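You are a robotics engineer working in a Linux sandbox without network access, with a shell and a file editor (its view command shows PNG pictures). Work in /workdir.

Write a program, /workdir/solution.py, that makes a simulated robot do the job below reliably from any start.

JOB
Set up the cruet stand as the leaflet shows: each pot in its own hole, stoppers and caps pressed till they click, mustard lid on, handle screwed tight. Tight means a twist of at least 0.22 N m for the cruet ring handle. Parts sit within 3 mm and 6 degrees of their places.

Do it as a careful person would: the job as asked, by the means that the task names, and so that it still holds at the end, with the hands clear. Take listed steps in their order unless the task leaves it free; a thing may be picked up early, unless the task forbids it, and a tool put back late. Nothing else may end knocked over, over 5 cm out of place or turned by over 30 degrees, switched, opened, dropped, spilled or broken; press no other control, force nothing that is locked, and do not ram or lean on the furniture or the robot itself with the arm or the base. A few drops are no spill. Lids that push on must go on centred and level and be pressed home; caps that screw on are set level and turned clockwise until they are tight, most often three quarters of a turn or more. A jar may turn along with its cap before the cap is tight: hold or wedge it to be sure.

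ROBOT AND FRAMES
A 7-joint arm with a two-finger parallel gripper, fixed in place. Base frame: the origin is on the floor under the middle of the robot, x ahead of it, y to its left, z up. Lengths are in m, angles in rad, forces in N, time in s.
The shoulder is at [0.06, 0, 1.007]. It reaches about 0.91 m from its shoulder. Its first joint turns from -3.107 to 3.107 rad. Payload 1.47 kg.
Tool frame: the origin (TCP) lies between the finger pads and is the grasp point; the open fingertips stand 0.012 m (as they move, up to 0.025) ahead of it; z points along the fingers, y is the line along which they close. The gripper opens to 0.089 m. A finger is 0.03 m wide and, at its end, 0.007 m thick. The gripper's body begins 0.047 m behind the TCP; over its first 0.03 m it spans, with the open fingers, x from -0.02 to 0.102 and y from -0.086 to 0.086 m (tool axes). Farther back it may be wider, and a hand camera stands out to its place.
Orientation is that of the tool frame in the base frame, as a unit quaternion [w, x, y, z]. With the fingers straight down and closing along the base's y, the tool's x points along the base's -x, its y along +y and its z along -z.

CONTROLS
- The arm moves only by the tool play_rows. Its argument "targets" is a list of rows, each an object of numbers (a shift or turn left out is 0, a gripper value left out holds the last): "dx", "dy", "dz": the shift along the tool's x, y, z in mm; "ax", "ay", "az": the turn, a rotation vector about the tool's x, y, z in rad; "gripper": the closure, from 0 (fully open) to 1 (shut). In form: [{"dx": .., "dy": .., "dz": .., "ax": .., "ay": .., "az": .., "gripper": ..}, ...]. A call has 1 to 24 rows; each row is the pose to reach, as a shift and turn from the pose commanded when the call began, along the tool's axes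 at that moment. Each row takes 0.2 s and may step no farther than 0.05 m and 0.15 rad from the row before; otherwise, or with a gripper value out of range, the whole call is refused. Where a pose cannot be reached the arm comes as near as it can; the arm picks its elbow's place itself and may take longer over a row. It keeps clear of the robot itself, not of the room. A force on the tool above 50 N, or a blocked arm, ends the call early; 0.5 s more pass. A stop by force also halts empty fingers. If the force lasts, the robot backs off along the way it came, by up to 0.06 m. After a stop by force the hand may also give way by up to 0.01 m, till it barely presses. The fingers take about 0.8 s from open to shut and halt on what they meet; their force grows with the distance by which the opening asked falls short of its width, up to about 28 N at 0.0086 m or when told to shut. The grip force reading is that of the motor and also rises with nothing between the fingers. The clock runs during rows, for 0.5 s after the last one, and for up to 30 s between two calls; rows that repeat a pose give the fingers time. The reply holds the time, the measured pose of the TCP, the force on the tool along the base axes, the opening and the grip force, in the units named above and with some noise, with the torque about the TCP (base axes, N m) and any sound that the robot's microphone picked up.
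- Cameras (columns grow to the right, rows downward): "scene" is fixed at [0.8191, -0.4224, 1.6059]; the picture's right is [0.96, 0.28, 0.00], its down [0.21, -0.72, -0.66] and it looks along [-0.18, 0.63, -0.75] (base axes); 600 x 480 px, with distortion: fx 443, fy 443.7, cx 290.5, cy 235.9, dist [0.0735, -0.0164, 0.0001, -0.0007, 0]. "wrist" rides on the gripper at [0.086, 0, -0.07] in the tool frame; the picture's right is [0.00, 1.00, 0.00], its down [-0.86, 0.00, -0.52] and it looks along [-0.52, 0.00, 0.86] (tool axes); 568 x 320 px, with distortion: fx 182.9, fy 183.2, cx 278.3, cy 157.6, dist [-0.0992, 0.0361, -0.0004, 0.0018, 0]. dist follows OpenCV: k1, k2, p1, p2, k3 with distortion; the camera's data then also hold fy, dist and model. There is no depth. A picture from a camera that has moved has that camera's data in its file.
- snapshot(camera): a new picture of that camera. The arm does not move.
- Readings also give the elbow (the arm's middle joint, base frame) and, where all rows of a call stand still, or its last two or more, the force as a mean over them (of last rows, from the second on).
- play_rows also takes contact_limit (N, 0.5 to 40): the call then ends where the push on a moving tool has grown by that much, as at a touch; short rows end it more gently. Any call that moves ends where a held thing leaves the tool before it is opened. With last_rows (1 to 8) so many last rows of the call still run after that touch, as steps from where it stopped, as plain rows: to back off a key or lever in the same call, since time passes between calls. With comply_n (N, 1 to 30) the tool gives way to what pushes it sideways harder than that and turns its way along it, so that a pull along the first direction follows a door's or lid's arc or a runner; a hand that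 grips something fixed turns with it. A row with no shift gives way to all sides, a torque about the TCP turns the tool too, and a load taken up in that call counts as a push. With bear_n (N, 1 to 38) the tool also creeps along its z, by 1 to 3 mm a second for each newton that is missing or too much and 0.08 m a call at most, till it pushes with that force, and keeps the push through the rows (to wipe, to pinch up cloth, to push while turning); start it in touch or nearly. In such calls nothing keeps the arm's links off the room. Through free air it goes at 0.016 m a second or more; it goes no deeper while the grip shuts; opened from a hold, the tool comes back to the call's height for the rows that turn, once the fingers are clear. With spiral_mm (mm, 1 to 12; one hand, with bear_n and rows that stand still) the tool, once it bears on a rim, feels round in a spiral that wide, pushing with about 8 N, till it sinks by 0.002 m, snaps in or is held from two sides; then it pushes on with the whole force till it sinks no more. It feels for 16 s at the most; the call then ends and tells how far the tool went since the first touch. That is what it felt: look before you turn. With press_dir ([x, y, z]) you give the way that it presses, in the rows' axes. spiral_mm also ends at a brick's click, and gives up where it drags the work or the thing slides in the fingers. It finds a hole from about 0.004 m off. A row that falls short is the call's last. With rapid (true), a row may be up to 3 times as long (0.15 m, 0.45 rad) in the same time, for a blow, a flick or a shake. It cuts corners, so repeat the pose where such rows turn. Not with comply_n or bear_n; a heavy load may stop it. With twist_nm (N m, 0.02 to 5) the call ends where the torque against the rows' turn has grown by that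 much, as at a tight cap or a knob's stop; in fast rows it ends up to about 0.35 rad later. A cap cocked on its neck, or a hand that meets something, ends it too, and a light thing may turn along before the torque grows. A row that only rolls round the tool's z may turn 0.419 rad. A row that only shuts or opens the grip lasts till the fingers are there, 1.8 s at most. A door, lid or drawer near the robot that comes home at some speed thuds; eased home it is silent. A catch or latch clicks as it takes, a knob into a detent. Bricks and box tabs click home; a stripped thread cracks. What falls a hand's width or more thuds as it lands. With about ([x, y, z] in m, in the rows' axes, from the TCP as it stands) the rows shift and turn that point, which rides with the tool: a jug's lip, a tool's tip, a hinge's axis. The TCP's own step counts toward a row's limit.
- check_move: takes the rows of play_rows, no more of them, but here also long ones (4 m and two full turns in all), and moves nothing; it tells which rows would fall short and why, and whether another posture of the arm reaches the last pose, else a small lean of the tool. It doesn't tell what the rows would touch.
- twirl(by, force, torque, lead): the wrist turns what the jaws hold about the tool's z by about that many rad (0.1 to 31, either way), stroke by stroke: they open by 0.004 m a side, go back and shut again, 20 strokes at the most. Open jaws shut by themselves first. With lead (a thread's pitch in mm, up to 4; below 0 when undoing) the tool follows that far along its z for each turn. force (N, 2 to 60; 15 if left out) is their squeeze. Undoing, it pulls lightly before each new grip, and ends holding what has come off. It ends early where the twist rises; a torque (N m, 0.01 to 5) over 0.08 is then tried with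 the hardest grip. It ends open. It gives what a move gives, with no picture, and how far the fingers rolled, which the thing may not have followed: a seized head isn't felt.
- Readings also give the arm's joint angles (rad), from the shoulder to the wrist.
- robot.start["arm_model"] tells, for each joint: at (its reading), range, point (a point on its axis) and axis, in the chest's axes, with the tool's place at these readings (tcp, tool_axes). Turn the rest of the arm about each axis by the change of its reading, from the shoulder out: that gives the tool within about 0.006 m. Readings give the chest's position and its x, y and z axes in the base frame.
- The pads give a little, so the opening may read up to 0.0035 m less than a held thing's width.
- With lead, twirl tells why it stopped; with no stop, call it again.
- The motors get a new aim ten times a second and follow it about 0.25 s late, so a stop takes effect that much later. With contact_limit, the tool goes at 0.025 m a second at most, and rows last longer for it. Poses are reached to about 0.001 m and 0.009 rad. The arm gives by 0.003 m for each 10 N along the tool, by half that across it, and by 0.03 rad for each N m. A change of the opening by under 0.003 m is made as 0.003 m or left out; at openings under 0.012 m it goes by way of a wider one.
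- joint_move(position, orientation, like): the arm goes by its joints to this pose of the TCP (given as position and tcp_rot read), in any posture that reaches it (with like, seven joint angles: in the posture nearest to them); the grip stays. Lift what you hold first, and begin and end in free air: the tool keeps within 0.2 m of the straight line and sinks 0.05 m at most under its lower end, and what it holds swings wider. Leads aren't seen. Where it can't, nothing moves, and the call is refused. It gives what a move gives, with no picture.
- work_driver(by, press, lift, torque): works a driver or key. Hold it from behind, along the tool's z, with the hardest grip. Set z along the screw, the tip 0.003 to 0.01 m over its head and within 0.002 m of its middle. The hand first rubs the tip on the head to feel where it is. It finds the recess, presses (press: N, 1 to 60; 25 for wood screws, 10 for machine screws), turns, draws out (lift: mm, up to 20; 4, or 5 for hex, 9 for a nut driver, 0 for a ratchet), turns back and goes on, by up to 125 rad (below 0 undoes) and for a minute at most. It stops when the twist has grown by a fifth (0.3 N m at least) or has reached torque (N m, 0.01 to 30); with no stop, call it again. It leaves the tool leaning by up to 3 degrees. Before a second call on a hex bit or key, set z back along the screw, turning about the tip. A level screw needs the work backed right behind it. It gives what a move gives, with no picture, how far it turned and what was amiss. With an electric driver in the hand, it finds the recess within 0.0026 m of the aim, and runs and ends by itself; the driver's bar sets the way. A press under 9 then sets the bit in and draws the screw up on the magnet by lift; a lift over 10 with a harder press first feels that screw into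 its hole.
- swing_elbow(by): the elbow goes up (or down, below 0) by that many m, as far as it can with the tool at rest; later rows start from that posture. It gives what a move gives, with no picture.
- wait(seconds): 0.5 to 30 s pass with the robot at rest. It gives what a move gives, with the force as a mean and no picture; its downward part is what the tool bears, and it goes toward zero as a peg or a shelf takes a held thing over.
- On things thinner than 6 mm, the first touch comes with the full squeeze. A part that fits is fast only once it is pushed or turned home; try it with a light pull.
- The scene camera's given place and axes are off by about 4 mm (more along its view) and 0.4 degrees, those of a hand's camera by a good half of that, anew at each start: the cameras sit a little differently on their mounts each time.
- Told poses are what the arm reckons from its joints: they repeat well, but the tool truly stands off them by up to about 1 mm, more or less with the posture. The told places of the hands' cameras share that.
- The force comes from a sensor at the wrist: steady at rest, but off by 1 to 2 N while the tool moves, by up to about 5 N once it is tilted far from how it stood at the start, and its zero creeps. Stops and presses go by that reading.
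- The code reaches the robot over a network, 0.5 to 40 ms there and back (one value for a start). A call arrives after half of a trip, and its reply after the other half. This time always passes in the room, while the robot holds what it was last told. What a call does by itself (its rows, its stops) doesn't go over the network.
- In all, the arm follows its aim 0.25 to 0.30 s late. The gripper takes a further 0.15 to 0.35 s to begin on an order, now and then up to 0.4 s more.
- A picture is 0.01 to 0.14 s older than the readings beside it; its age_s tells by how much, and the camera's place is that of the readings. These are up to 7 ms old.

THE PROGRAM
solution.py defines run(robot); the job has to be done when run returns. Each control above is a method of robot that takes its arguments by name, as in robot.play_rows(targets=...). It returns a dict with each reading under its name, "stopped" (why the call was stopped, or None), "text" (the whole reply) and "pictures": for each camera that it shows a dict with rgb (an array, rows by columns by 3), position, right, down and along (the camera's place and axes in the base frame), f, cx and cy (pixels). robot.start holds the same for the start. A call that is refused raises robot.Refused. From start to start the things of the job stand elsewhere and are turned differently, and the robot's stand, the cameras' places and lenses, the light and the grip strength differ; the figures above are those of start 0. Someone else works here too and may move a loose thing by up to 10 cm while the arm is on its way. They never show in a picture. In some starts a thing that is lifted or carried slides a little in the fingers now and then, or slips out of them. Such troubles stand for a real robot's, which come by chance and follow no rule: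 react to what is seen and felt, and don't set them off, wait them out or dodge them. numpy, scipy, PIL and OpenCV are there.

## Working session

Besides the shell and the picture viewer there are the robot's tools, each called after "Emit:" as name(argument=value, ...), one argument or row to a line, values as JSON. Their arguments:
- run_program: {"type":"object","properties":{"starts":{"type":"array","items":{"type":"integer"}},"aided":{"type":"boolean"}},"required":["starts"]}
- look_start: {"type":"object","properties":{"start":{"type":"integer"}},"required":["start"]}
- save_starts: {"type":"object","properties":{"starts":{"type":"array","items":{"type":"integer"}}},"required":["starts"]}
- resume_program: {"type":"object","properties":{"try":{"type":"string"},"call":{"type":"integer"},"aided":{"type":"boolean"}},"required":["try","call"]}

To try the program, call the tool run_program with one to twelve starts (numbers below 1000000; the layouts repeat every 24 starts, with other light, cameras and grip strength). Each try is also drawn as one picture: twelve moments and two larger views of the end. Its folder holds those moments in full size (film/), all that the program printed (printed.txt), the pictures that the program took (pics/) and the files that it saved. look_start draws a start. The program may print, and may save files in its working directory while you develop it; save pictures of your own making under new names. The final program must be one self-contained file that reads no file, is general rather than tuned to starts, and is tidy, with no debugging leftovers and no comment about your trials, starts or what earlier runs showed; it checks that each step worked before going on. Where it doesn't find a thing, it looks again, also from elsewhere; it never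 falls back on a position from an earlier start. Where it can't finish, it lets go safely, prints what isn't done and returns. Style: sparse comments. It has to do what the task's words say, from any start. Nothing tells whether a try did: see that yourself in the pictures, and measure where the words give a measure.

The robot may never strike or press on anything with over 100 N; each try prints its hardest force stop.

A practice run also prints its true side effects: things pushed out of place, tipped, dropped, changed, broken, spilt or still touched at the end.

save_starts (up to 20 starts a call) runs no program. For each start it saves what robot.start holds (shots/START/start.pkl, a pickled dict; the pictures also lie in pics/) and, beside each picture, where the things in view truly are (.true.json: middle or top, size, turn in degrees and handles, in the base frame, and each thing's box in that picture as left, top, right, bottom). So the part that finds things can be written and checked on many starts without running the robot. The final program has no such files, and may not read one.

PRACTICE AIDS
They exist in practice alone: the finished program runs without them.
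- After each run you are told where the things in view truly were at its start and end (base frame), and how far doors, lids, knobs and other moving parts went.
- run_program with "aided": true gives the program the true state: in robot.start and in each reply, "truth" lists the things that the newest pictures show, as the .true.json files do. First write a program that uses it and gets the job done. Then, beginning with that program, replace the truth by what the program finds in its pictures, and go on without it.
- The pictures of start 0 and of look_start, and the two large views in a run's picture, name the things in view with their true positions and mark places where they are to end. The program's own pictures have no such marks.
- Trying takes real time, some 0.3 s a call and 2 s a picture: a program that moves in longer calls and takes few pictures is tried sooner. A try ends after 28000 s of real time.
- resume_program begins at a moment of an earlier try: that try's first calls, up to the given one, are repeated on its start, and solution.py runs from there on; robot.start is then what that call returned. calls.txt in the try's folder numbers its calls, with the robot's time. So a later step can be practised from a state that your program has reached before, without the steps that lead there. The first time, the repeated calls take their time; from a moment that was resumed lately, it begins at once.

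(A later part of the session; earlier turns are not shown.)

View /workdir/runs/003_start2/pics/000_scene.png

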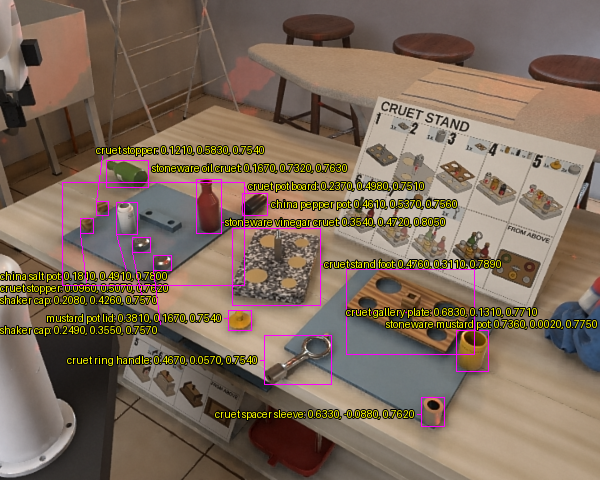

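```bash
cd /workdir; python3 -c "
import pickle,cv2,numpy as np
ims=[]
for s in [2,21,26,23]:
    d=pickle.load(open(f'shots/{s}/start.pkl','rb'))
    im=d['pictures']['scene']['rgb'][:,:,::-1]
    y0={2:85,21:15,26:85,23:90}[s]
    ims.append(cv2.resize(im[y0:y0+250,320:600],None,fx=3.2,fy=3.2,interpolation=cv2.INTER_CUBIC))
cv2.imwrite('view/leaf.png',np.hstack(ims[:2]))
for s in range(40):
    d=pickle.load(open(f'shots/{s}/start.pkl','rb'))
    p=d['pictures']['scene'];w=d['pictures']['wrist']
    print(s,d['position'],p['position'],p['f'],p['rgb'].shape,w['f'],w['cx'],w['cy'],w['rgb'].shape,np.round(w['position']-d['position'],4),w['along'],d['chest position'])
"
```

```text
0 [0.4596, -0.0561, 0.9905] [ 0.8191 -0.4224  1.6059] 443.0 (480, 600, 3) 182.9 278.3 157.6 (320, 568, 3) [-0.0861 -0.0007  0.0711] [ 5.17e-01  4.00e-04 -8.56e-01] [-0.0001, -0.0001, 1.007]
1 [0.1211, 0.5165, 1.0755] [ 0.7513 -0.4935  1.4918] 484.3 (480, 600, 3) 182.9 278.3 157.6 (320, 568, 3) [-0.085  -0.0001  0.0708] [ 5.157e-01  2.000e-04 -8.567e-01] [0.0, 0.0001, 1.0071]
2 [0.0368, 0.4911, 1.0335] [ 0.3258 -0.5711  1.4496] 570.0 (480, 600, 3) 182.9 278.3 157.6 (320, 568, 3) [-0.0857 -0.0007  0.0711] [ 0.5175 -0.0013 -0.8557] [0.0001, -0.0, 1.0067]
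3 [0.3623, 0.1488, 1.0006] [-0.3474  0.3308  1.5273] 501.8 (480, 600, 3) 182.9 278.3 157.6 (320, 568, 3) [-0.0855 -0.0006  0.0709] [ 0.5174  0.0016 -0.8557] [-0.0, -0.0, 1.0071]
4 [0.0093, 0.5141, 1.0495] [ 0.5228 -0.4883  1.5633] 493.9 (480, 600, 3) 182.9 278.3 157.6 (320, 568, 3) [-0.0862  0.0001  0.0709] [ 0.516  -0.0015 -0.8566] [-0.0, 0.0, 1.0068]
5 [0.3269, 0.327, 1.0057] [ 0.5201 -0.3597  1.6755] 500.2 (480, 600, 3) 182.9 278.3 157.6 (320, 568, 3) [-0.0851  0.0003  0.0708] [ 5.179e-01 -6.000e-04 -8.555e-01] [-0.0001, -0.0001, 1.0068]
6 [0.442, 0.2991, 1.0083] [ 0.7215 -0.6591  1.3774] 481.7 (480, 600, 3) 182.9 278.3 157.6 (320, 568, 3) [-0.0855  0.      0.071 ] [ 5.160e-01 -2.000e-04 -8.567e-01] [0.0001, 0.0, 1.0069]
7 [0.3663, 0.1385, 1.0883] [ 0.8214 -0.3643  1.4761] 430.4 (480, 600, 3) 182.9 278.3 157.6 (320, 568, 3) [-0.0862 -0.0001  0.0712] [ 5.164e-01  1.000e-04 -8.563e-01] [0.0001, 0.0002, 1.0068]
8 [0.063, 0.4652, 1.0725] [ 0.5145 -0.5078  1.4888] 491.0 (480, 600, 3) 182.9 278.3 157.6 (320, 568, 3) [-0.0852  0.0001  0.071 ] [ 0.5181 -0.0016 -0.8553] [-0.0, 0.0001, 1.0071]
9 [0.1935, 0.4284, 0.9878] [ 0.4544 -0.6113  1.8982] 646.0 (480, 600, 3) 182.9 278.3 157.6 (320, 568, 3) [-0.086  -0.0004  0.071 ] [ 0.5154 -0.0018 -0.8569] [0.0001, -0.0001, 1.0067]
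10 [0.3907, 0.3645, 1.0728] [ 0.8112 -0.3516  1.6036] 460.2 (480, 600, 3) 182.9 278.3 157.6 (320, 568, 3) [-0.0849  0.0003  0.0712] [ 0.5175  0.0024 -0.8557] [-0.0002, 0.0001, 1.007]
11 [0.0412, 0.4339, 1.0253] [ 0.6521 -0.3359  1.5842] 518.5 (480, 600, 3) 182.9 278.3 157.6 (320, 568, 3) [-0.0859 -0.0005  0.0712] [ 0.5178  0.0016 -0.8554] [-0.0, -0.0001, 1.0071]
12 [0.2179, 0.4612, 1.0771] [ 0.9161 -0.6925  1.6824] 637.4 (480, 600, 3) 182.9 278.3 157.6 (320, 568, 3) [-0.0856 -0.0006  0.0709] [ 0.5176 -0.0021 -0.8557] [-0.0002, 0.0, 1.0071]
13 [0.3721, 0.3203, 1.0151] [ 0.8867 -0.6778  1.8134] 646.0 (480, 600, 3) 182.9 278.3 157.6 (320, 568, 3) [-0.0854 -0.0006  0.0714] [ 5.167e-01  1.000e-04 -8.562e-01] [-0.0001, 0.0, 1.0072]
14 [0.1168, 0.4372, 1.0326] [ 0.8541 -0.5291  1.4616] 466.2 (480, 600, 3) 182.9 278.3 157.6 (320, 568, 3) [-0.0859 -0.0005  0.0715] [ 5.167e-01  2.000e-04 -8.561e-01] [0.0001, -0.0002, 1.0067]
15 [-0.0612, 0.5237, 1.0249] [ 0.7834 -0.4097  1.3893] 472.6 (480, 600, 3) 182.9 278.3 157.6 (320, 568, 3) [-0.086  -0.0004  0.0712] [ 0.5163  0.0012 -0.8564] [0.0001, -0.0, 1.0069]
16 [-0.0174, 0.4765, 1.0314] [ 0.5725 -0.6247  1.785 ] 646.0 (480, 600, 3) 182.9 278.3 157.6 (320, 568, 3) [-0.0858 -0.0003  0.0711] [ 5.169e-01  6.000e-04 -8.561e-01] [-0.0001, 0.0002, 1.007]
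17 [0.0149, 0.3738, 1.0464] [ 0.5307 -0.5983  1.8889] 646.0 (480, 600, 3) 182.9 278.3 157.6 (320, 568, 3) [-0.0864  0.0003  0.0709] [ 0.5185  0.0024 -0.855 ] [0.0, -0.0001, 1.007]
18 [0.2412, 0.3876, 1.0856] [ 0.5992 -0.66    1.8265] 638.5 (480, 600, 3) 182.9 278.3 157.6 (320, 568, 3) [-0.087  -0.0001  0.0705] [ 5.168e-01 -5.000e-04 -8.561e-01] [-0.0, 0.0, 1.007]
19 [0.1608, 0.4912, 1.0045] [ 0.8125 -0.8405  1.5522] 646.0 (480, 600, 3) 182.9 278.3 157.6 (320, 568, 3) [-0.0857  0.0004  0.0711] [ 5.172e-01 -1.000e-04 -8.558e-01] [-0.0001, -0.0001, 1.0069]
20 [0.4395, 0.3036, 1.0475] [ 0.5818 -0.5652  1.5067] 481.1 (480, 600, 3) 182.9 278.3 157.6 (320, 568, 3) [-0.0859  0.0004  0.0711] [ 5.179e-01  5.000e-04 -8.554e-01] [-0.0001, 0.0001, 1.007]
21 [0.4079, 0.139, 1.0632] [ 0.3346 -0.4488  1.5376] 550.4 (480, 600, 3) 182.9 278.3 157.6 (320, 568, 3) [-0.0861 -0.0006  0.071 ] [ 5.187e-01 -7.000e-04 -8.550e-01] [0.0001, 0.0, 1.0072]
22 [0.262, 0.4499, 1.0526] [-0.3691  0.4669  1.5149] 502.8 (480, 600, 3) 182.9 278.3 157.6 (320, 568, 3) [-0.0858 -0.0009  0.0708] [ 5.178e-01 -3.000e-04 -8.555e-01] [-0.0, -0.0002, 1.0069]
23 [0.1002, 0.4881, 1.0285] [ 0.5286 -0.6791  1.416 ] 504.6 (480, 600, 3) 182.9 278.3 157.6 (320, 568, 3) [-0.0859 -0.0005  0.0712] [ 5.168e-01 -7.000e-04 -8.561e-01] [0.0001, -0.0001, 1.0069]
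24 [0.3893, 0.1292, 1.0367] [ 0.5672 -0.6013  1.4669] 541.3 (480, 600, 3) 182.9 278.3 157.6 (320, 568, 3) [-0.0859  0.      0.0713] [ 5.171e-01  1.000e-04 -8.560e-01] [0.0, -0.0001, 1.0072]
25 [0.2472, 0.402, 1.0408] [ 0.7549 -0.4173  1.5664] 477.5 (480, 600, 3) 182.9 278.3 157.6 (320, 568, 3) [-0.0853  0.0002  0.0712] [ 0.5176  0.0013 -0.8556] [-0.0001, 0.0002, 1.0067]
26 [0.4503, 0.1067, 1.0279] [-0.471   0.3854  1.5055] 566.4 (480, 600, 3) 182.9 278.3 157.6 (320, 568, 3) [-0.0861  0.0002  0.0711] [ 0.5153  0.0031 -0.857 ] [0.0, 0.0, 1.0071]
27 [0.363, 0.3202, 1.0178] [ 0.7879 -0.7254  1.6402] 646.0 (480, 600, 3) 182.9 278.3 157.6 (320, 568, 3) [-0.0861 -0.0003  0.0707] [ 5.180e-01 -3.000e-04 -8.554e-01] [-0.0, -0.0, 1.007]
28 [0.4226, 0.2618, 1.025] [ 0.4307 -0.5527  1.5198] 551.4 (480, 600, 3) 182.9 278.3 157.6 (320, 568, 3) [-0.0854 -0.0002  0.0709] [ 5.186e-01 -5.000e-04 -8.550e-01] [-0.0001, -0.0002, 1.0072]
29 [0.3817, 0.2619, 1.0571] [ 0.4418 -0.3552  1.6912] 502.5 (480, 600, 3) 182.9 278.3 157.6 (320, 568, 3) [-0.0855 -0.0005  0.0713] [ 5.194e-01  1.000e-04 -8.546e-01] [-0.0001, 0.0001, 1.0068]
30 [0.2482, 0.3508, 1.0756] [ 0.733  -0.6214  1.4337] 486.3 (480, 600, 3) 182.9 278.3 157.6 (320, 568, 3) [-0.085   0.0002  0.0714] [ 0.517   0.0033 -0.856 ] [0.0002, 0.0001, 1.007]
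31 [0.3848, 0.1793, 1.0947] [-0.5662  0.5032  1.6823] 646.0 (480, 600, 3) 182.9 278.3 157.6 (320, 568, 3) [-0.086   0.0002  0.071 ] [ 0.5164  0.0032 -0.8563] [-0.0001, 0.0, 1.007]
32 [0.2794, 0.3848, 0.9902] [ 0.6982 -0.5035  1.9473] 612.0 (480, 600, 3) 182.9 278.3 157.6 (320, 568, 3) [-0.0848  0.0002  0.0712] [ 5.172e-01  4.000e-04 -8.559e-01] [-0.0001, 0.0, 1.0068]
33 [0.1664, 0.3329, 1.0676] [ 0.8247 -0.3508  1.5362] 472.0 (480, 600, 3) 182.9 278.3 157.6 (320, 568, 3) [-0.0859  0.0007  0.0714] [ 5.165e-01 -6.000e-04 -8.563e-01] [-0.0, -0.0002, 1.007]
34 [0.4573, 0.0727, 1.0591] [ 0.8173 -0.4748  1.4676] 501.8 (480, 600, 3) 182.9 278.3 157.6 (320, 568, 3) [-0.0857  0.0005  0.0711] [ 5.178e-01  3.000e-04 -8.555e-01] [0.0002, 0.0002, 1.007]
35 [0.043, 0.3589, 0.9965] [ 0.5117 -0.4407  1.5117] 504.6 (480, 600, 3) 182.9 278.3 157.6 (320, 568, 3) [-0.0858  0.0005  0.0705] [ 5.181e-01  6.000e-04 -8.554e-01] [-0.0, 0.0, 1.0067]
36 [0.3755, 0.3606, 1.0706] [-0.2924  0.272   1.5713] 516.1 (480, 600, 3) 182.9 278.3 157.6 (320, 568, 3) [-0.0854 -0.0006  0.0709] [ 5.181e-01  2.000e-04 -8.554e-01] [-0.0, -0.0001, 1.0069]
37 [0.4002, 0.1441, 1.0838] [-0.3637  0.3354  1.5641] 646.0 (480, 600, 3) 182.9 278.3 157.6 (320, 568, 3) [-0.086   0.0006  0.0709] [ 5.176e-01  6.000e-04 -8.556e-01] [-0.0002, -0.0001, 1.007]
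38 [0.2557, 0.4034, 1.0359] [ 0.6899 -0.3324  1.7114] 429.6 (480, 600, 3) 182.9 278.3 157.6 (320, 568, 3) [-0.0858 -0.0007  0.0712] [ 0.5172 -0.001  -0.8559] [0.0, 0.0001, 1.0068]
39 [-0.0641, 0.4291, 1.0768] [ 0.5823 -0.4427  1.9685] 605.9 (480, 600, 3) 182.9 278.3 157.6 (320, 568, 3) [-0.086  -0.0005  0.0708] [ 5.17e-01  3.00e-04 -8.56e-01] [0.0, 0.0001, 1.0071]
```

View /workdir/view/leaf.png

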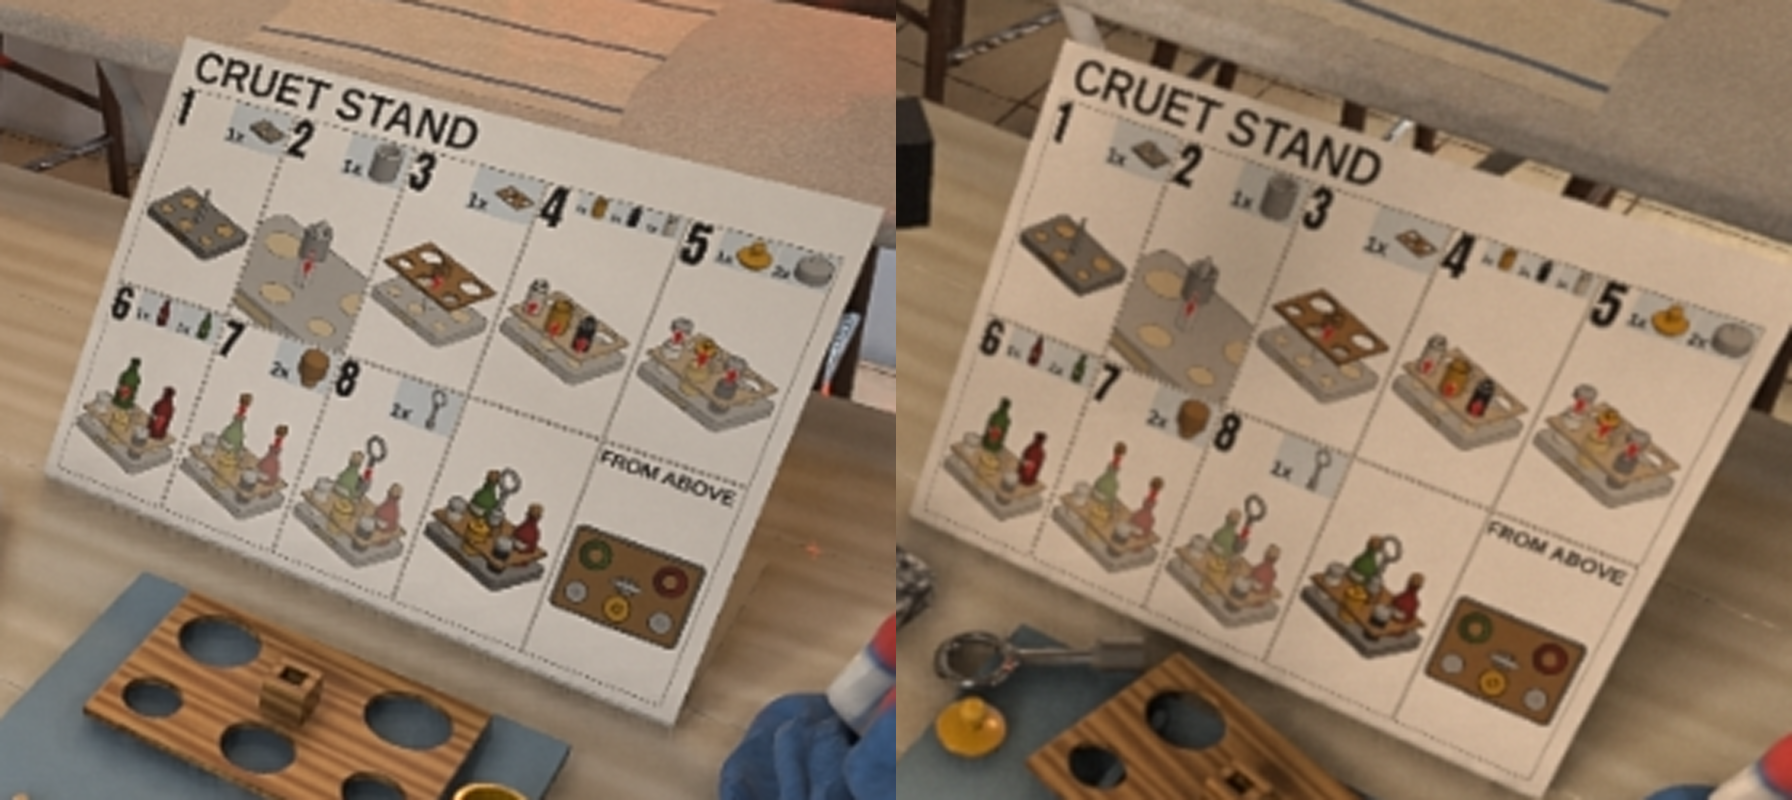

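Emit:
run_program(
  starts=[2],
  aided=true,
)

```text
start 2: the program ran to its end; ended at 8 s after 10 calls; force stops 0; side effects: none; picture: runs/004_start2/film.png
truly, at the start (base frame, m): cruet stand foot middle [0.476, 0.311, 0.789], turned 67.0 degrees; cruet spacer sleeve middle [0.633, -0.088, 0.762], turned -179.0 degrees; cruet gallery plate middle [0.683, 0.131, 0.771], turned -46.0 degrees; stoneware oil cruet middle [0.167, 0.732, 0.763], turned -139.0 degrees; stoneware vinegar cruet middle [0.354, 0.472, 0.805], turned 124.0 degrees; china salt pot middle [0.181, 0.491, 0.78], turned 57.0 degrees; china pepper pot middle [0.461, 0.537, 0.756], turned -44.0 degrees; stoneware mustard pot middle [0.736, 0.002, 0.775], turned -35.0 degrees; mustard pot lid middle [0.381, 0.167, 0.754], turned -81.0 degrees; cruet stopper middle [0.096, 0.507, 0.762], turned -121.0 degrees; cruet stopper middle [0.121, 0.583, 0.754], turned 33.0 degrees; shaker cap middle [0.208, 0.426, 0.757], turned 48.0 degrees; shaker cap middle [0.249, 0.355, 0.757], turned 15.0 degrees; cruet ring handle middle [0.467, 0.057, 0.754], turned 118.0 degrees; cruet pot board middle [0.237, 0.498, 0.751], turned -45.0 degrees
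truly, at the end (base frame, m): cruet stand foot middle [0.476, 0.311, 0.789], turned 67.0 degrees; cruet spacer sleeve middle [0.633, -0.088, 0.762], turned -179.0 degrees; cruet gallery plate middle [0.683, 0.131, 0.771], turned -46.0 degrees; stoneware oil cruet middle [0.167, 0.732, 0.763], turned -139.0 degrees; stoneware vinegar cruet middle [0.354, 0.472, 0.805], turned 124.0 degrees; china salt pot middle [0.181, 0.491, 0.78], turned 57.0 degrees; china pepper pot middle [0.461, 0.537, 0.756], turned -44.0 degrees; stoneware mustard pot middle [0.736, 0.002, 0.775], turned -35.0 degrees; mustard pot lid middle [0.381, 0.167, 0.754], turned -81.0 degrees; cruet stopper middle [0.096, 0.507, 0.762], turned -121.0 degrees; cruet stopper middle [0.121, 0.583, 0.754], turned 33.0 degrees; shaker cap middle [0.208, 0.426, 0.757], turned 48.0 degrees; shaker cap middle [0.249, 0.355, 0.757], turned 15.0 degrees; cruet ring handle middle [0.467, 0.057, 0.754], turned 118.0 degrees; cruet gallery board middle [0.641, 0.091, 0.75], turned -46.0 degrees; cruet stand leaflet middle [0.828, 0.317, 0.873], turned -47.0 degrees
7598 ['stopped', 'text', 'taken', 'truth', 'pictures'] ['wrist'] taken
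0.36523008346557617 ['stopped', 'text', 'would fall short', 'truth', 'pictures'] would fall short: row 2 (row 2: the arm is stretched; short by 0.041 m and 0.0 rad; no clear posture reaches the last pose from here; it does with the tool turned by [0.524, 0.0, 0.0] rad about the base axes)
1.9863078594207764 ['stopped', 'text', 'clock', 'position', 'tcp_rot', 'ft_force', 'moment', 'gripper_width', 'grasp_force', 'joint angles', 'elbow', 'chest position', 'chest axes', 'truth', 'pictures'] clock: 3.7
position: [0.4997, 0.2017, 0.9999]
tcp_rot: [0.0, 0.0, 1.0, 0.0]
ft_force: [-0.2, 0.2, 0.1]
moment: [-0.02, -0.04, 0.0]
gripper_width: 0.0887
grasp_force: 0.1
joint angles: [0.867, 0.03, -0.443, 1.915, 0.014, 1.201, -2.723]
elbow: [0.1141, 0.028, 1.298]
chest position: [0.0001, -0.0, 1.0067]
chest axes: [[1.0, 0.0, 0.0], [0.0, 1.0, 0.0], [0.0, 0.0, 1.0]]
0.6433117389678955 ['stopped', 'text', 'clock', 'position', 'tcp_rot', 'ft_force', 'mean force', 'moment', 'gripper_width', 'grasp_force', 'joint angles', 'elbow', 'chest position', 'chest axes', 'truth', 'pictures'] clock: 4.7
position: [0.4998, 0.2016, 0.9999]
tcp_rot: [0.0, 0.0, 1.0, 0.0]
ft_force: [-0.2, 0.0, 0.0]
mean force: [-0.19, 0.13, 0.02]
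moment: [0.0, -0.04, 0.0]
gripper_width: 0.0887
grasp_force: 0.0
joint angles: [0.867, 0.03, -0.443, 1.915, 0.014, 1.201, -2.723]
elbow: [0.1141, 0.028, 1.298]
chest position: [0.0001, -0.0, 1.0067]
chest axes: [[1.0, 0.0, 0.0], [0.0, 1.0, 0.0], [0.0, 0.0, 1.0]]
1.489001989364624 clock: 7.0
position: [0.4998, 0.2003, 0.9998]
tcp_rot: [0.0, 0.0, 1.0, 0.0]
ft_force: [-0.3, 0.3, 0.0]
mean force: [-0.21, 0.16, 0.01]
moment: [-0.05, -0.05, 0.0]
gripper_width: 0.0439
grasp_force: 0.0
joint angles: [0.866, 0.028, -0.443, 1.916, 0.012, 1.201, -2.723]
elbow: [0.113, 0.0282, 1.299]
joints allow a turn about the tool's z of: [5.76, -0.175]
chest position: [0.0001, -0.0, 1.0067]
chest axes: [[1.0, 0.0, 0.0], [0.0, 1.0, 0.0], [0.0, 0.0, 1.0]]
3.4957122802734375 clock: 8.4
position: [0.4997, 0.2003, 0.9997]
tcp_rot: [0.0, 0.0, 1.0, 0.0]
ft_force: [-0.1, 0.4, 0.1]
mean force: [-0.12, 0.27, 0.02]
moment: [-0.06, -0.01, 0.0]
gripper_width: 0.0
grasp_force: 22.6
joint angles: [0.866, 0.028, -0.443, 1.916, 0.012, 1.201, -2.723]
elbow: [0.113, 0.0282, 1.299]
joints allow a turn about the tool's z of: [5.76, -0.175]
chest position: [0.0001, -0.0, 1.0067]
chest axes: [[1.0, 0.0, 0.0], [0.0, 1.0, 0.0], [0.0, 0.0, 1.0]]
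```

```bash
cd /workdir; python3 -c "
import cv2,numpy as np
a=[cv2.imread(f'runs/004_start2/pics/{n}_wrist.png') for n in ['002','008','010']]
b=cv2.imread('runs/004_start2/pics/011_scene.png')
top=np.hstack(a[:2]); bot=np.hstack([a[2],cv2.resize(b[0:160,250:534],None,fx=2,fy=2)])
cv2.imwrite('view/a.png',cv2.resize(np.vstack([top,bot]),None,fx=1.5,fy=1.5,interpolation=cv2.INTER_CUBIC))
"
```

```text
(no output)
```

View /workdir/view/a.png

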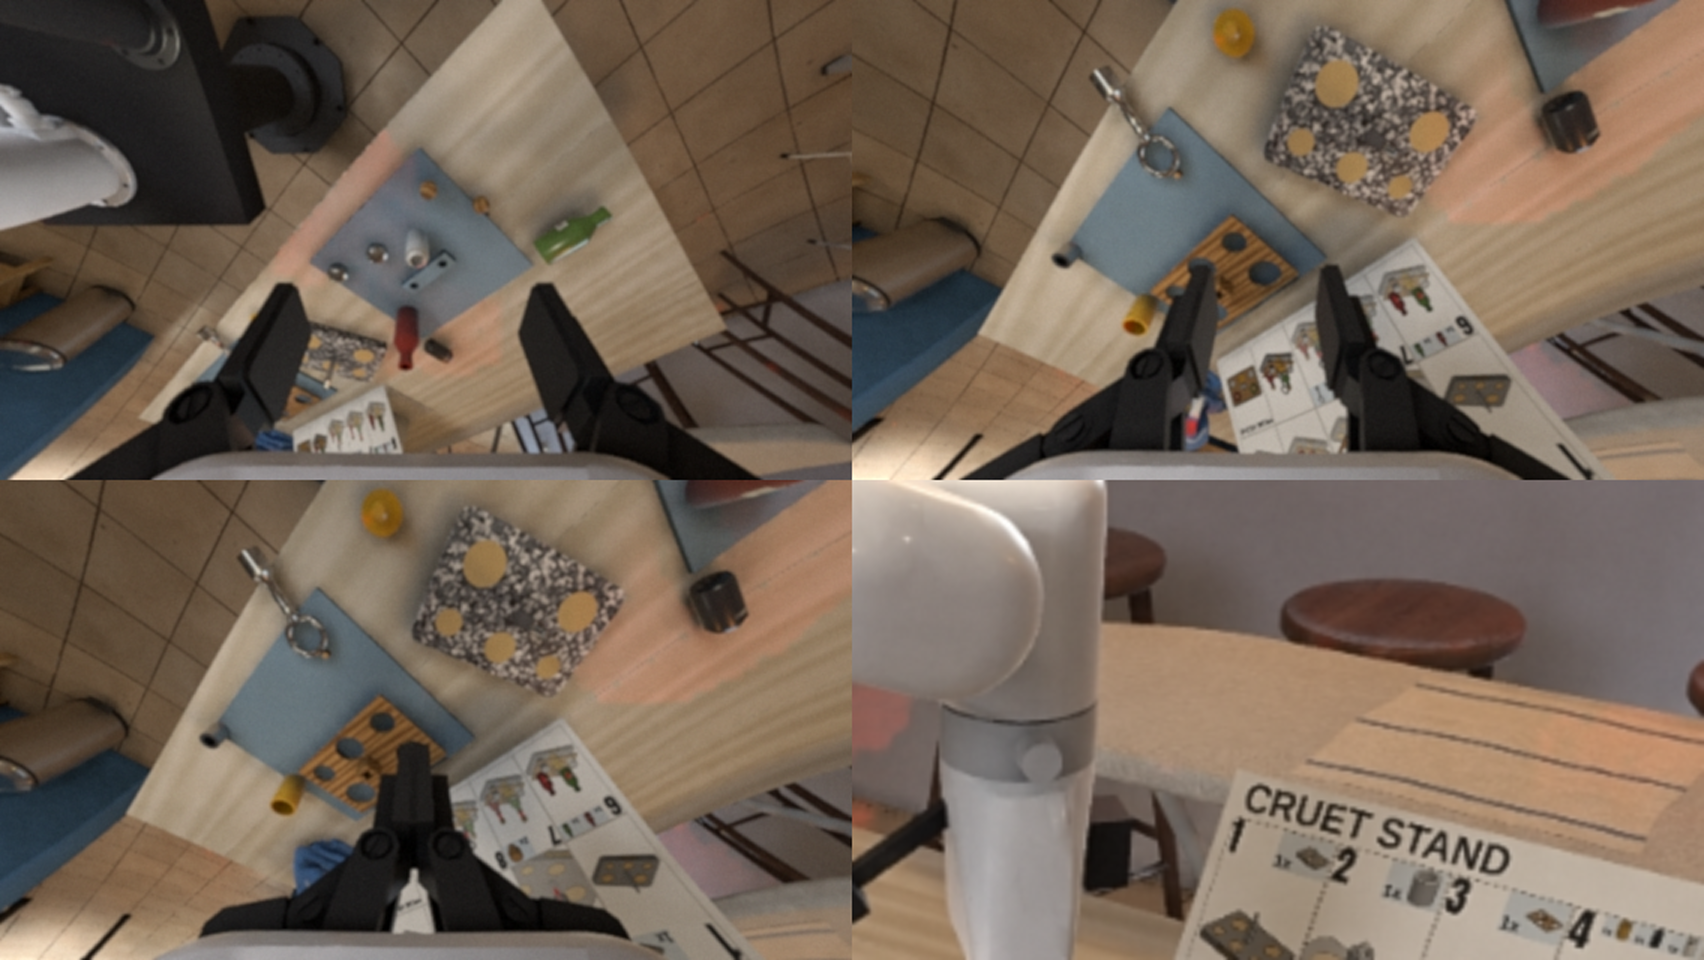

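```bash
mkdir -p /workdir/dev; cd /workdir/dev; cat > kin0.py <<'EOF'
import numpy as np, cv2, pickle
from scipy.spatial.transform import Rotation

UP = np.array([0.0, 0.0, 1.0])

def unit(v):
    v = np.asarray(v, float)
    return v / (np.linalg.norm(v, axis=-1, keepdims=True) + 1e-12)
def rot(vec):
    return Rotation.from_rotvec(vec).as_matrix()
def rotvec(R):
    return Rotation.from_matrix(R).as_rotvec()
def frame(R=np.eye(3), p=(0, 0, 0)):
    T = np.eye(4); T[:3, :3] = R; T[:3, 3] = p
    return T
inv = np.linalg.inv

def tool_rot(yaw, tilt=0.0, roll=0.0):
    """yaw: heading the camera looks toward; tilt>0 leans fingers toward that heading (camera low)"""
    return rot([0, 0, yaw]) @ rot([0, -tilt, 0]) @ rot([roll,0,0]) @ np.diag([-1.0, 1, -1])

class Kin:
    def __init__(self, start):
        m = start['arm_model']
        self.q0 = np.array(m['at']); self.lim = np.array(m['range'])
        c = np.array(start['chest position'])
        self.pt = np.array(m['point']) + c; self.ax = unit(m['axis'])
        self.T0 = frame(np.array(m['tool_axes']).T, np.array(m['tcp']) + c)
        K = np.zeros((7, 3, 3))
        for i, a in enumerate(self.ax):
            K[i] = [[0, -a[2], a[1]], [a[2], 0, -a[0]], [-a[1], a[0], 0]]
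        self.K, self.K2 = K, K @ K
    def fk(self, q):
        q = np.atleast_2d(q); n = len(q); d = q - self.q0
        R = np.tile(np.eye(3), (n, 1, 1)); t = np.zeros((n, 3))
        pts = np.empty((n, 7, 3)); axs = np.empty((n, 7, 3))
        for i in range(7):
            pts[:, i] = R @ self.pt[i] + t; axs[:, i] = R @ self.ax[i]
            R = R @ (np.eye(3) + np.sin(d[:, i, None, None]) * self.K[i] + (1 - np.cos(d[:, i, None, None])) * self.K2[i])
            t = pts[:, i] - R @ self.pt[i]
        T = np.tile(np.eye(4), (n, 1, 1)); T[:, :3, :3] = R @ self.T0[:3, :3]; T[:, :3, 3] = R @ self.T0[:3, 3] + t
        return T, pts, axs
    def ik(self, T, q, it=60):
        T = T.reshape(-1, 4, 4); q = np.array(np.broadcast_to(q, (len(T), 7)))
        for k in range(it):
            F, pts, axs = self.fk(q)
            e = np.concatenate([T[:, :3, 3] - F[:, :3, 3], 0.3 * rotvec(T[:, :3, :3] @ F[:, :3, :3].transpose(0, 2, 1))], 1)
            J = np.concatenate([np.cross(axs, F[:, None, :3, 3] - pts), 0.3 * axs], 2).transpose(0, 2, 1)
            dq = (J.transpose(0, 2, 1) @ np.linalg.solve(J @ J.transpose(0, 2, 1) + 4e-4 * np.eye(6), e[..., None]))[..., 0]
            dq *= np.minimum(1, 0.4 / (np.abs(dq).max(1, keepdims=True) + 1e-9))
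            q = q + dq
            q[:, 6] = (q[:, 6] + np.pi) % (2 * np.pi) - np.pi
            q = np.clip(q, self.lim[:, 0] + 0.03, self.lim[:, 1] - 0.03)
        return q, np.linalg.norm(e, axis=1)
    def solve(self, T):
        p = T[:3, 3] - 0.2 * T[:3, 2]
        a = np.arctan2(p[1], p[0] - 0.06)
        seeds = np.array([[a, 0.2, 0, 1.7, r, 1.2, s] for r in (0, 1.2, -1.2) for s in (-2, 0, 2)])
        q, e = self.ik(np.tile(T, (len(seeds), 1, 1)), seeds)
        c = e * 1000 + np.abs(q[:, 2]) + 0.3 * np.abs(q[:, 4]) + 0.1*np.abs(q[:, 6])
        i = np.argmin(c)
        return q[i], e[i]

class Arm:
    def __init__(self, robot):
        self.robot = robot; self.kin = Kin(robot.start); self.take(robot.start); self.shots = []
    def take(self, r):
        if 'position' in r:
            w, x, y, z = r['tcp_rot']
            self.T = frame(Rotation.from_quat([x, y, z, w]).as_matrix(), r['position'])
            self.q = np.array(r['joint angles']); self.r = r
        return r
    def rows(self, T, step=0.04, turn=0.12):
        D = inv(self.T) @ T
        d, a = D[:3, 3], rotvec(D[:3, :3])
        n = int(max(1, np.ceil(np.linalg.norm(d) / step), np.ceil(np.linalg.norm(a) / turn)))
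        return [dict(zip(('dx', 'dy', 'dz', 'ax', 'ay', 'az'), map(float, np.r_[d * 1000, a] * (i + 1) / n))) for i in range(n)]
    def move(self, T, step=0.04, turn=0.12, **kw):
        while True:
            rows = self.rows(T, step, turn)
            r = self.take(self.robot.play_rows(targets=rows[:24], **kw))
            if len(rows) <= 24 or r['stopped']: return r
    def jmove(self, T):
        q, e = self.kin.solve(T)
        x, y, z, w = Rotation.from_matrix(T[:3, :3]).as_quat()
        return self.take(self.robot.joint_move(position=[float(v) for v in T[:3, 3]], orientation=[float(w), float(x), float(y), float(z)], like=[float(v) for v in q]))
    def grip(self, width):
        return self.take(self.robot.play_rows(targets=[{'gripper': float(np.clip(1 - width / 0.0888, 0, 1))}]))
    def snap(self, cam='wrist', tag=''):
        s = self.robot.snapshot(camera=cam)
        d = dict(s['pictures'][cam]); d.update(cam=cam, tag=tag, T=self.T.copy(), q=self.q.copy(), width=self.r['gripper_width'], truth=s.get('truth'))
        self.shots.append(d)
        return d
    def save(self):
        pickle.dump(self.shots, open('shots.pkl', 'wb'))
    def truth(self):
        return self.robot.snapshot(camera='scene')['truth']
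EOF
cat > e1.py <<'EOF'
from kin0 import *
def run(robot):
    A=Arm(robot)
    th={}
    for t in robot.start['truth']: th.setdefault(t['name'],[]).append(np.array(t['centre']))
    def visit(name,c,yaw,views):
        top=frame(tool_rot(yaw),[c[0],c[1],1.0])
        try: A.jmove(top)
        except robot.Refused as e: print('ref',name,e); return
        for tilt,off in views:
            R=tool_rot(yaw,np.radians(tilt)); f=np.array([np.cos(yaw),np.sin(yaw),0])
            T=frame(R,[c[0]+f[0]*off[0],c[1]+f[1]*off[0],off[1]])
            H=T.copy();H[2,3]=max(A.T[2,3],T[2,3])
            if np.linalg.norm(rotvec(A.T[:3,:3].T@R))>0.1: A.move(H)
            r=A.move(T,contact_limit=None) if False else A.move(T)
            D=inv(T)@A.T
            A.take(robot.wait(seconds=0.5))
            D2=inv(T)@A.T
            print(name,tilt,r['stopped'],np.round(D[:3,3]*1000,1),np.round(rotvec(D[:3,:3]),3),np.round(D2[:3,3]*1000,1),np.round(A.q,2),r['ft_force'])
            A.snap(tag=name)
        T=A.T.copy();T[2,3]=1.0;A.move(T)
    c=th['cruet stand foot'][0]
    for yaw in (0.8,2.4,-0.8,-2.3):
        visit('foot',c,yaw,[(0,(0.06,0.93)),(0,(0.03,0.87))])
    visit('foot',c,0.8,[(45,(0.0,0.92)),(45,(0.02,0.85))]); A.snap('scene')
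    visit('lid',th['mustard pot lid'][0],0.8,[(0,(0.03,0.80)),(45,(0.03,0.80))]); A.snap('scene')
    visit('handle',th['cruet ring handle'][0],0.5,[(0,(0.05,0.80)),(-20,(0.04,0.80))]); A.snap('scene')
    visit('handle',th['cruet ring handle'][0],2.1,[(0,(0.05,0.80)),(-20,(0.04,0.80))]); A.snap('scene')
    visit('sleeve',th['cruet spacer sleeve'][0],0.,[(0,(0.05,0.81)),(45,(0.03,0.81))])
    visit('gallery',th['cruet gallery plate'][0],-0.8,[(0,(0.04,0.90)),(0,(0.03,0.84))])
    A.save()
EOF
cat > ../solution.py <<'EOF'
import sys; sys.path.insert(0,'/workdir/dev')
from e1 import run
EOF
```

```text
(no output)
```

Emit:
run_program(
  starts=[2],
  aided=true,
)

```text
start 2: the program ran to its end; ended at 109 s after 89 calls; force stops 0; side effects: none; picture: runs/005_start2/film.png
truly, at the start (base frame, m): cruet stand foot middle [0.476, 0.311, 0.789], turned 67.0 degrees; cruet spacer sleeve middle [0.633, -0.088, 0.762], turned -179.0 degrees; cruet gallery plate middle [0.683, 0.131, 0.771], turned -46.0 degrees; stoneware oil cruet middle [0.167, 0.732, 0.763], turned -139.0 degrees; stoneware vinegar cruet middle [0.354, 0.472, 0.805], turned 124.0 degrees; china salt pot middle [0.181, 0.491, 0.78], turned 57.0 degrees; china pepper pot middle [0.461, 0.537, 0.756], turned -44.0 degrees; stoneware mustard pot middle [0.736, 0.002, 0.775], turned -35.0 degrees; mustard pot lid middle [0.381, 0.167, 0.754], turned -81.0 degrees; cruet stopper middle [0.096, 0.507, 0.762], turned -121.0 degrees; cruet stopper middle [0.121, 0.583, 0.754], turned 33.0 degrees; shaker cap middle [0.208, 0.426, 0.757], turned 48.0 degrees; shaker cap middle [0.249, 0.355, 0.757], turned 15.0 degrees; cruet ring handle middle [0.467, 0.057, 0.754],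 turned 118.0 degrees; cruet pot board middle [0.237, 0.498, 0.751], turned -45.0 degrees
truly, at the end (base frame, m): cruet stand foot middle [0.476, 0.311, 0.789], turned 67.0 degrees; cruet spacer sleeve middle [0.633, -0.088, 0.762], turned -179.0 degrees; cruet gallery plate middle [0.683, 0.131, 0.771], turned -46.0 degrees; stoneware oil cruet middle [0.167, 0.732, 0.763], turned -139.0 degrees; stoneware vinegar cruet middle [0.354, 0.472, 0.805], turned 124.0 degrees; china salt pot middle [0.181, 0.491, 0.78], turned 57.0 degrees; china pepper pot middle [0.461, 0.537, 0.756], turned -44.0 degrees; stoneware mustard pot middle [0.736, 0.002, 0.775], turned -35.0 degrees; mustard pot lid middle [0.381, 0.167, 0.754], turned -81.0 degrees; cruet stopper middle [0.096, 0.507, 0.762], turned -121.0 degrees; cruet stopper middle [0.121, 0.583, 0.754], turned 33.0 degrees; shaker cap middle [0.208, 0.426, 0.757], turned 48.0 degrees; shaker cap middle [0.249, 0.355, 0.757], turned 15.0 degrees; cruet ring handle middle [0.467, 0.057, 0.754], turned 118.0 degrees; cruet gallery board middle [0.641, 0.091, 0.75], turned -46.0 degrees; cruet stand leaflet middle [0.828, 0.317, 0.873], turned -47.0 degrees
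  2.99] [-0.2, 0.5, 0.1]
foot 0 None [ 0.4 -0.5 -0.2] [0.002 0.001 0.005] [ 0.4 -0.5 -0.1] [ 0.71  0.36 -0.06  1.86  0.03  0.92  2.97] [0.0, 0.0, -0.1]
foot 0 None [-0.2  0.1  0.2] [0.001 0.002 0.001] [-0.2  0.3  0.3] [ 0.65  0.17  0.12  1.94 -0.02  1.03  1.52] [-0.2, -0.2, -0.1]
foot 0 None [ 0.9 -0.3 -0.6] [-0.004 -0.    -0.001] [0.5 0.2 0.2] [ 0.61  0.26  0.09  2.   -0.03  0.88  1.46] [0.2, 0.1, 0.5]
foot 0 None [ 0.5  0.3 -0.2] [-0.004 -0.    -0.005] [ 0.5  0.3 -0.1] [ 0.52  0.23  0.01  1.86  0.    1.05 -1.82] [0.0, 0.0, -0.1]
foot 0 None [-0.2  0.1 -0.4] [-0.002  0.001  0.006] [-0.2  0.1 -0.4] [ 0.55  0.29  0.03  1.97 -0.01  0.88 -1.75] [0.0, 0.1, 0.0]
foot 0 None [ 0.1  0.5 -0.4] [ 0.004 -0.    -0.008] [ 0.2  0.3 -0.3] [ 0.62  0.01 -0.    2.13  0.    1.   -0.24] [0.1, 0.1, -0.2]
foot 0 None [ 0.   0.2 -0.2] [ 0.003 -0.001  0.003] [-0.2  0.1 -0.6] [ 0.62  0.19  0.01  2.1   0.    0.85 -0.21] [0.1, 0.2, 0.2]
foot 45 None [-0.5  0.6  0. ] [ 0.001 -0.003 -0.002] [-0.4  0.7 -0. ] [ 1.39  0.02 -0.62  2.34  1.86  0.03  1.28] [0.3, -0.1, -0.3]
foot 45 None [-0.1  0.8  0.3] [-0.     0.001 -0.   ] [0.  0.6 0.3] [ 1.36  0.29 -0.65  2.25  2.25  0.22  0.96] [0.2, -0.2, -0.1]
lid 0 None [0.7 1.1 1.1] [-0.002  0.006 -0.001] [0.6 1.3 1.1] [0.48 0.05 0.02 2.53 0.   0.56 2.85] [0.2, 0.0, 0.3]
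lid 45 None [-0.8  0.9 -0.1] [-0.002  0.003 -0.002] [-0.7  0.9 -0.2] [ 0.5  -0.02 -0.03  2.72  2.49  0.38  0.38] [0.4, -0.1, -0.2]
handle 0 None [-0.2 -0.8  0.3] [-0.     0.002  0.003] [-0.2 -0.7  0.3] [ 0.13  0.24  0.05  2.28 -0.02  0.63  2.83] [0.0, 0.0, -0.1]
handle -20 None [-0.3 -0.8  0.7] [ 0.002 -0.003 -0.006] [-0.3 -0.6  0.5] [ 0.19  0.42  0.02  1.97 -0.12  1.09  2.92] [-0.3, 0.4, -0.1]
handle 0 None [ 0.3 -0.8 -0.4] [-0.002  0.001  0.003] [ 0.4 -0.2 -0.5] [ 0.21  0.06  0.05  2.52 -0.    0.56  1.3 ] [0.1, 0.2, -0.1]
handle -20 None [-0.4 -0.5 -0. ] [ 0.004  0.008 -0.004] [-0.3 -0.4 -0. ] [ 0.32  0.07  0.03  2.53 -0.69  0.58  1.97] [-0.3, -0.2, -0.3]
sleeve 0 None [-0.8  0.3  0.1] [-0.006 -0.004 -0.002] [-1.   0.7  0.2] [-0.08  0.71 -0.08  1.49  0.07  0.94  2.96] [0.1, 0.0, -0.2]
sleeve 45 None [-0.1 -0.1  0.7] [ 0.003  0.001 -0.003] [-0.2 -0.1  0.6] [-0.65  0.62  0.56  2.25  0.25 -0.44  2.57] [0.3, -0.2, -0.5]
gallery 0 None [ 0.3  0.4 -0.7] [-0.006  0.002 -0.003] [ 0.2  0.4 -0.7] [ 0.12  0.73  0.06  1.19 -0.04  1.22 -2.17] [0.0, -0.1, -0.2]
gallery 0 None [ 0.9 -0.1  0.3] [ 0.003 -0.003  0.006] [ 0.8 -0.1 -0.2] [ 0.15  0.76  0.03  1.32 -0.03  1.07 -2.15] [-0.1, 0.2, 0.1]
```

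```bash
cd /workdir; cat $(ls -d runs/* | tail -1)/printed.txt
```

```text
foot 0 None [-0.  -0.1  0.2] [0.003 0.003 0.005] [0.5 0.1 0.1] [ 0.71  0.39 -0.06  1.63  0.02  1.12  2.99] [-0.2, 0.5, 0.1]
foot 0 None [ 0.4 -0.5 -0.2] [0.002 0.001 0.005] [ 0.4 -0.5 -0.1] [ 0.71  0.36 -0.06  1.86  0.03  0.92  2.97] [0.0, 0.0, -0.1]
foot 0 None [-0.2  0.1  0.2] [0.001 0.002 0.001] [-0.2  0.3  0.3] [ 0.65  0.17  0.12  1.94 -0.02  1.03  1.52] [-0.2, -0.2, -0.1]
foot 0 None [ 0.9 -0.3 -0.6] [-0.004 -0.    -0.001] [0.5 0.2 0.2] [ 0.61  0.26  0.09  2.   -0.03  0.88  1.46] [0.2, 0.1, 0.5]
foot 0 None [ 0.5  0.3 -0.2] [-0.004 -0.    -0.005] [ 0.5  0.3 -0.1] [ 0.52  0.23  0.01  1.86  0.    1.05 -1.82] [0.0, 0.0, -0.1]
foot 0 None [-0.2  0.1 -0.4] [-0.002  0.001  0.006] [-0.2  0.1 -0.4] [ 0.55  0.29  0.03  1.97 -0.01  0.88 -1.75] [0.0, 0.1, 0.0]
foot 0 None [ 0.1  0.5 -0.4] [ 0.004 -0.    -0.008] [ 0.2  0.3 -0.3] [ 0.62  0.01 -0.    2.13  0.    1.   -0.24] [0.1, 0.1, -0.2]
foot 0 None [ 0.   0.2 -0.2] [ 0.003 -0.001  0.003] [-0.2  0.1 -0.6] [ 0.62  0.19  0.01  2.1   0.    0.85 -0.21] [0.1, 0.2, 0.2]
foot 45 None [-0.5  0.6  0. ] [ 0.001 -0.003 -0.002] [-0.4  0.7 -0. ] [ 1.39  0.02 -0.62  2.34  1.86  0.03  1.28] [0.3, -0.1, -0.3]
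foot 45 None [-0.1  0.8  0.3] [-0.     0.001 -0.   ] [0.  0.6 0.3] [ 1.36  0.29 -0.65  2.25  2.25  0.22  0.96] [0.2, -0.2, -0.1]
lid 0 None [0.7 1.1 1.1] [-0.002  0.006 -0.001] [0.6 1.3 1.1] [0.48 0.05 0.02 2.53 0.   0.56 2.85] [0.2, 0.0, 0.3]
lid 45 None [-0.8  0.9 -0.1] [-0.002  0.003 -0.002] [-0.7  0.9 -0.2] [ 0.5  -0.02 -0.03  2.72  2.49  0.38  0.38] [0.4, -0.1, -0.2]
handle 0 None [-0.2 -0.8  0.3] [-0.     0.002  0.003] [-0.2 -0.7  0.3] [ 0.13  0.24  0.05  2.28 -0.02  0.63  2.83] [0.0, 0.0, -0.1]
handle -20 None [-0.3 -0.8  0.7] [ 0.002 -0.003 -0.006] [-0.3 -0.6  0.5] [ 0.19  0.42  0.02  1.97 -0.12  1.09  2.92] [-0.3, 0.4, -0.1]
handle 0 None [ 0.3 -0.8 -0.4] [-0.002  0.001  0.003] [ 0.4 -0.2 -0.5] [ 0.21  0.06  0.05  2.52 -0.    0.56  1.3 ] [0.1, 0.2, -0.1]
handle -20 None [-0.4 -0.5 -0. ] [ 0.004  0.008 -0.004] [-0.3 -0.4 -0. ] [ 0.32  0.07  0.03  2.53 -0.69  0.58  1.97] [-0.3, -0.2, -0.3]
sleeve 0 None [-0.8  0.3  0.1] [-0.006 -0.004 -0.002] [-1.   0.7  0.2] [-0.08  0.71 -0.08  1.49  0.07  0.94  2.96] [0.1, 0.0, -0.2]
sleeve 45 None [-0.1 -0.1  0.7] [ 0.003  0.001 -0.003] [-0.2 -0.1  0.6] [-0.65  0.62  0.56  2.25  0.25 -0.44  2.57] [0.3, -0.2, -0.5]
gallery 0 None [ 0.3  0.4 -0.7] [-0.006  0.002 -0.003] [ 0.2  0.4 -0.7] [ 0.12  0.73  0.06  1.19 -0.04  1.22 -2.17] [0.0, -0.1, -0.2]
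gallery 0 None [ 0.9 -0.1  0.3] [ 0.003 -0.003  0.006] [ 0.8 -0.1 -0.2] [ 0.15  0.76  0.03  1.32 -0.03  1.07 -2.15] [-0.1, 0.2, 0.1]
```

```bash
cd /workdir; cat > dev/mont.py <<'EOF'
import pickle,cv2,numpy as np,sys
def mont(ims,cols,out,scale=1):
    h=max(i.shape[0] for i in ims); w=max(i.shape[1] for i in ims)
    rows=(len(ims)+cols-1)//cols
    M=np.zeros((rows*h,cols*w,3),np.uint8)
    for k,i in enumerate(ims):
        M[k//cols*h:k//cols*h+i.shape[0],k%cols*w:k%cols*w+i.shape[1]]=i
    if scale!=1: M=cv2.resize(M,None,fx=scale,fy=scale,interpolation=cv2.INTER_CUBIC if scale>1 else cv2.INTER_AREA)
    cv2.imwrite(out,M[:,:,::-1])
def lab(im,t):
    im=np.ascontiguousarray(im).copy(); cv2.putText(im,str(t),(3,14),0,0.5,(255,255,0),1); return im
EOF
python3 -c "
import sys;sys.path.insert(0,'dev')
from mont import *
S=pickle.load(open('runs/005_start2/shots.pkl','rb'))
print([(i,s['tag']) for i,s in enumerate(S)])
mont([lab(S[i]['rgb'][:280,130:430],i) for i in [1,5,9,12,15,18,21,23]],4,'view/a.png',1.6)
mont([lab(S[i]['rgb'],i) for i in [10,13,16,19]],2,'view/b.png',1.3)
"
```

```text
[(0, 'foot'), (1, 'foot'), (2, 'foot'), (3, 'foot'), (4, 'foot'), (5, 'foot'), (6, 'foot'), (7, 'foot'), (8, 'foot'), (9, 'foot'), (10, ''), (11, 'lid'), (12, 'lid'), (13, ''), (14, 'handle'), (15, 'handle'), (16, ''), (17, 'handle'), (18, 'handle'), (19, ''), (20, 'sleeve'), (21, 'sleeve'), (22, 'gallery'), (23, 'gallery')]
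```

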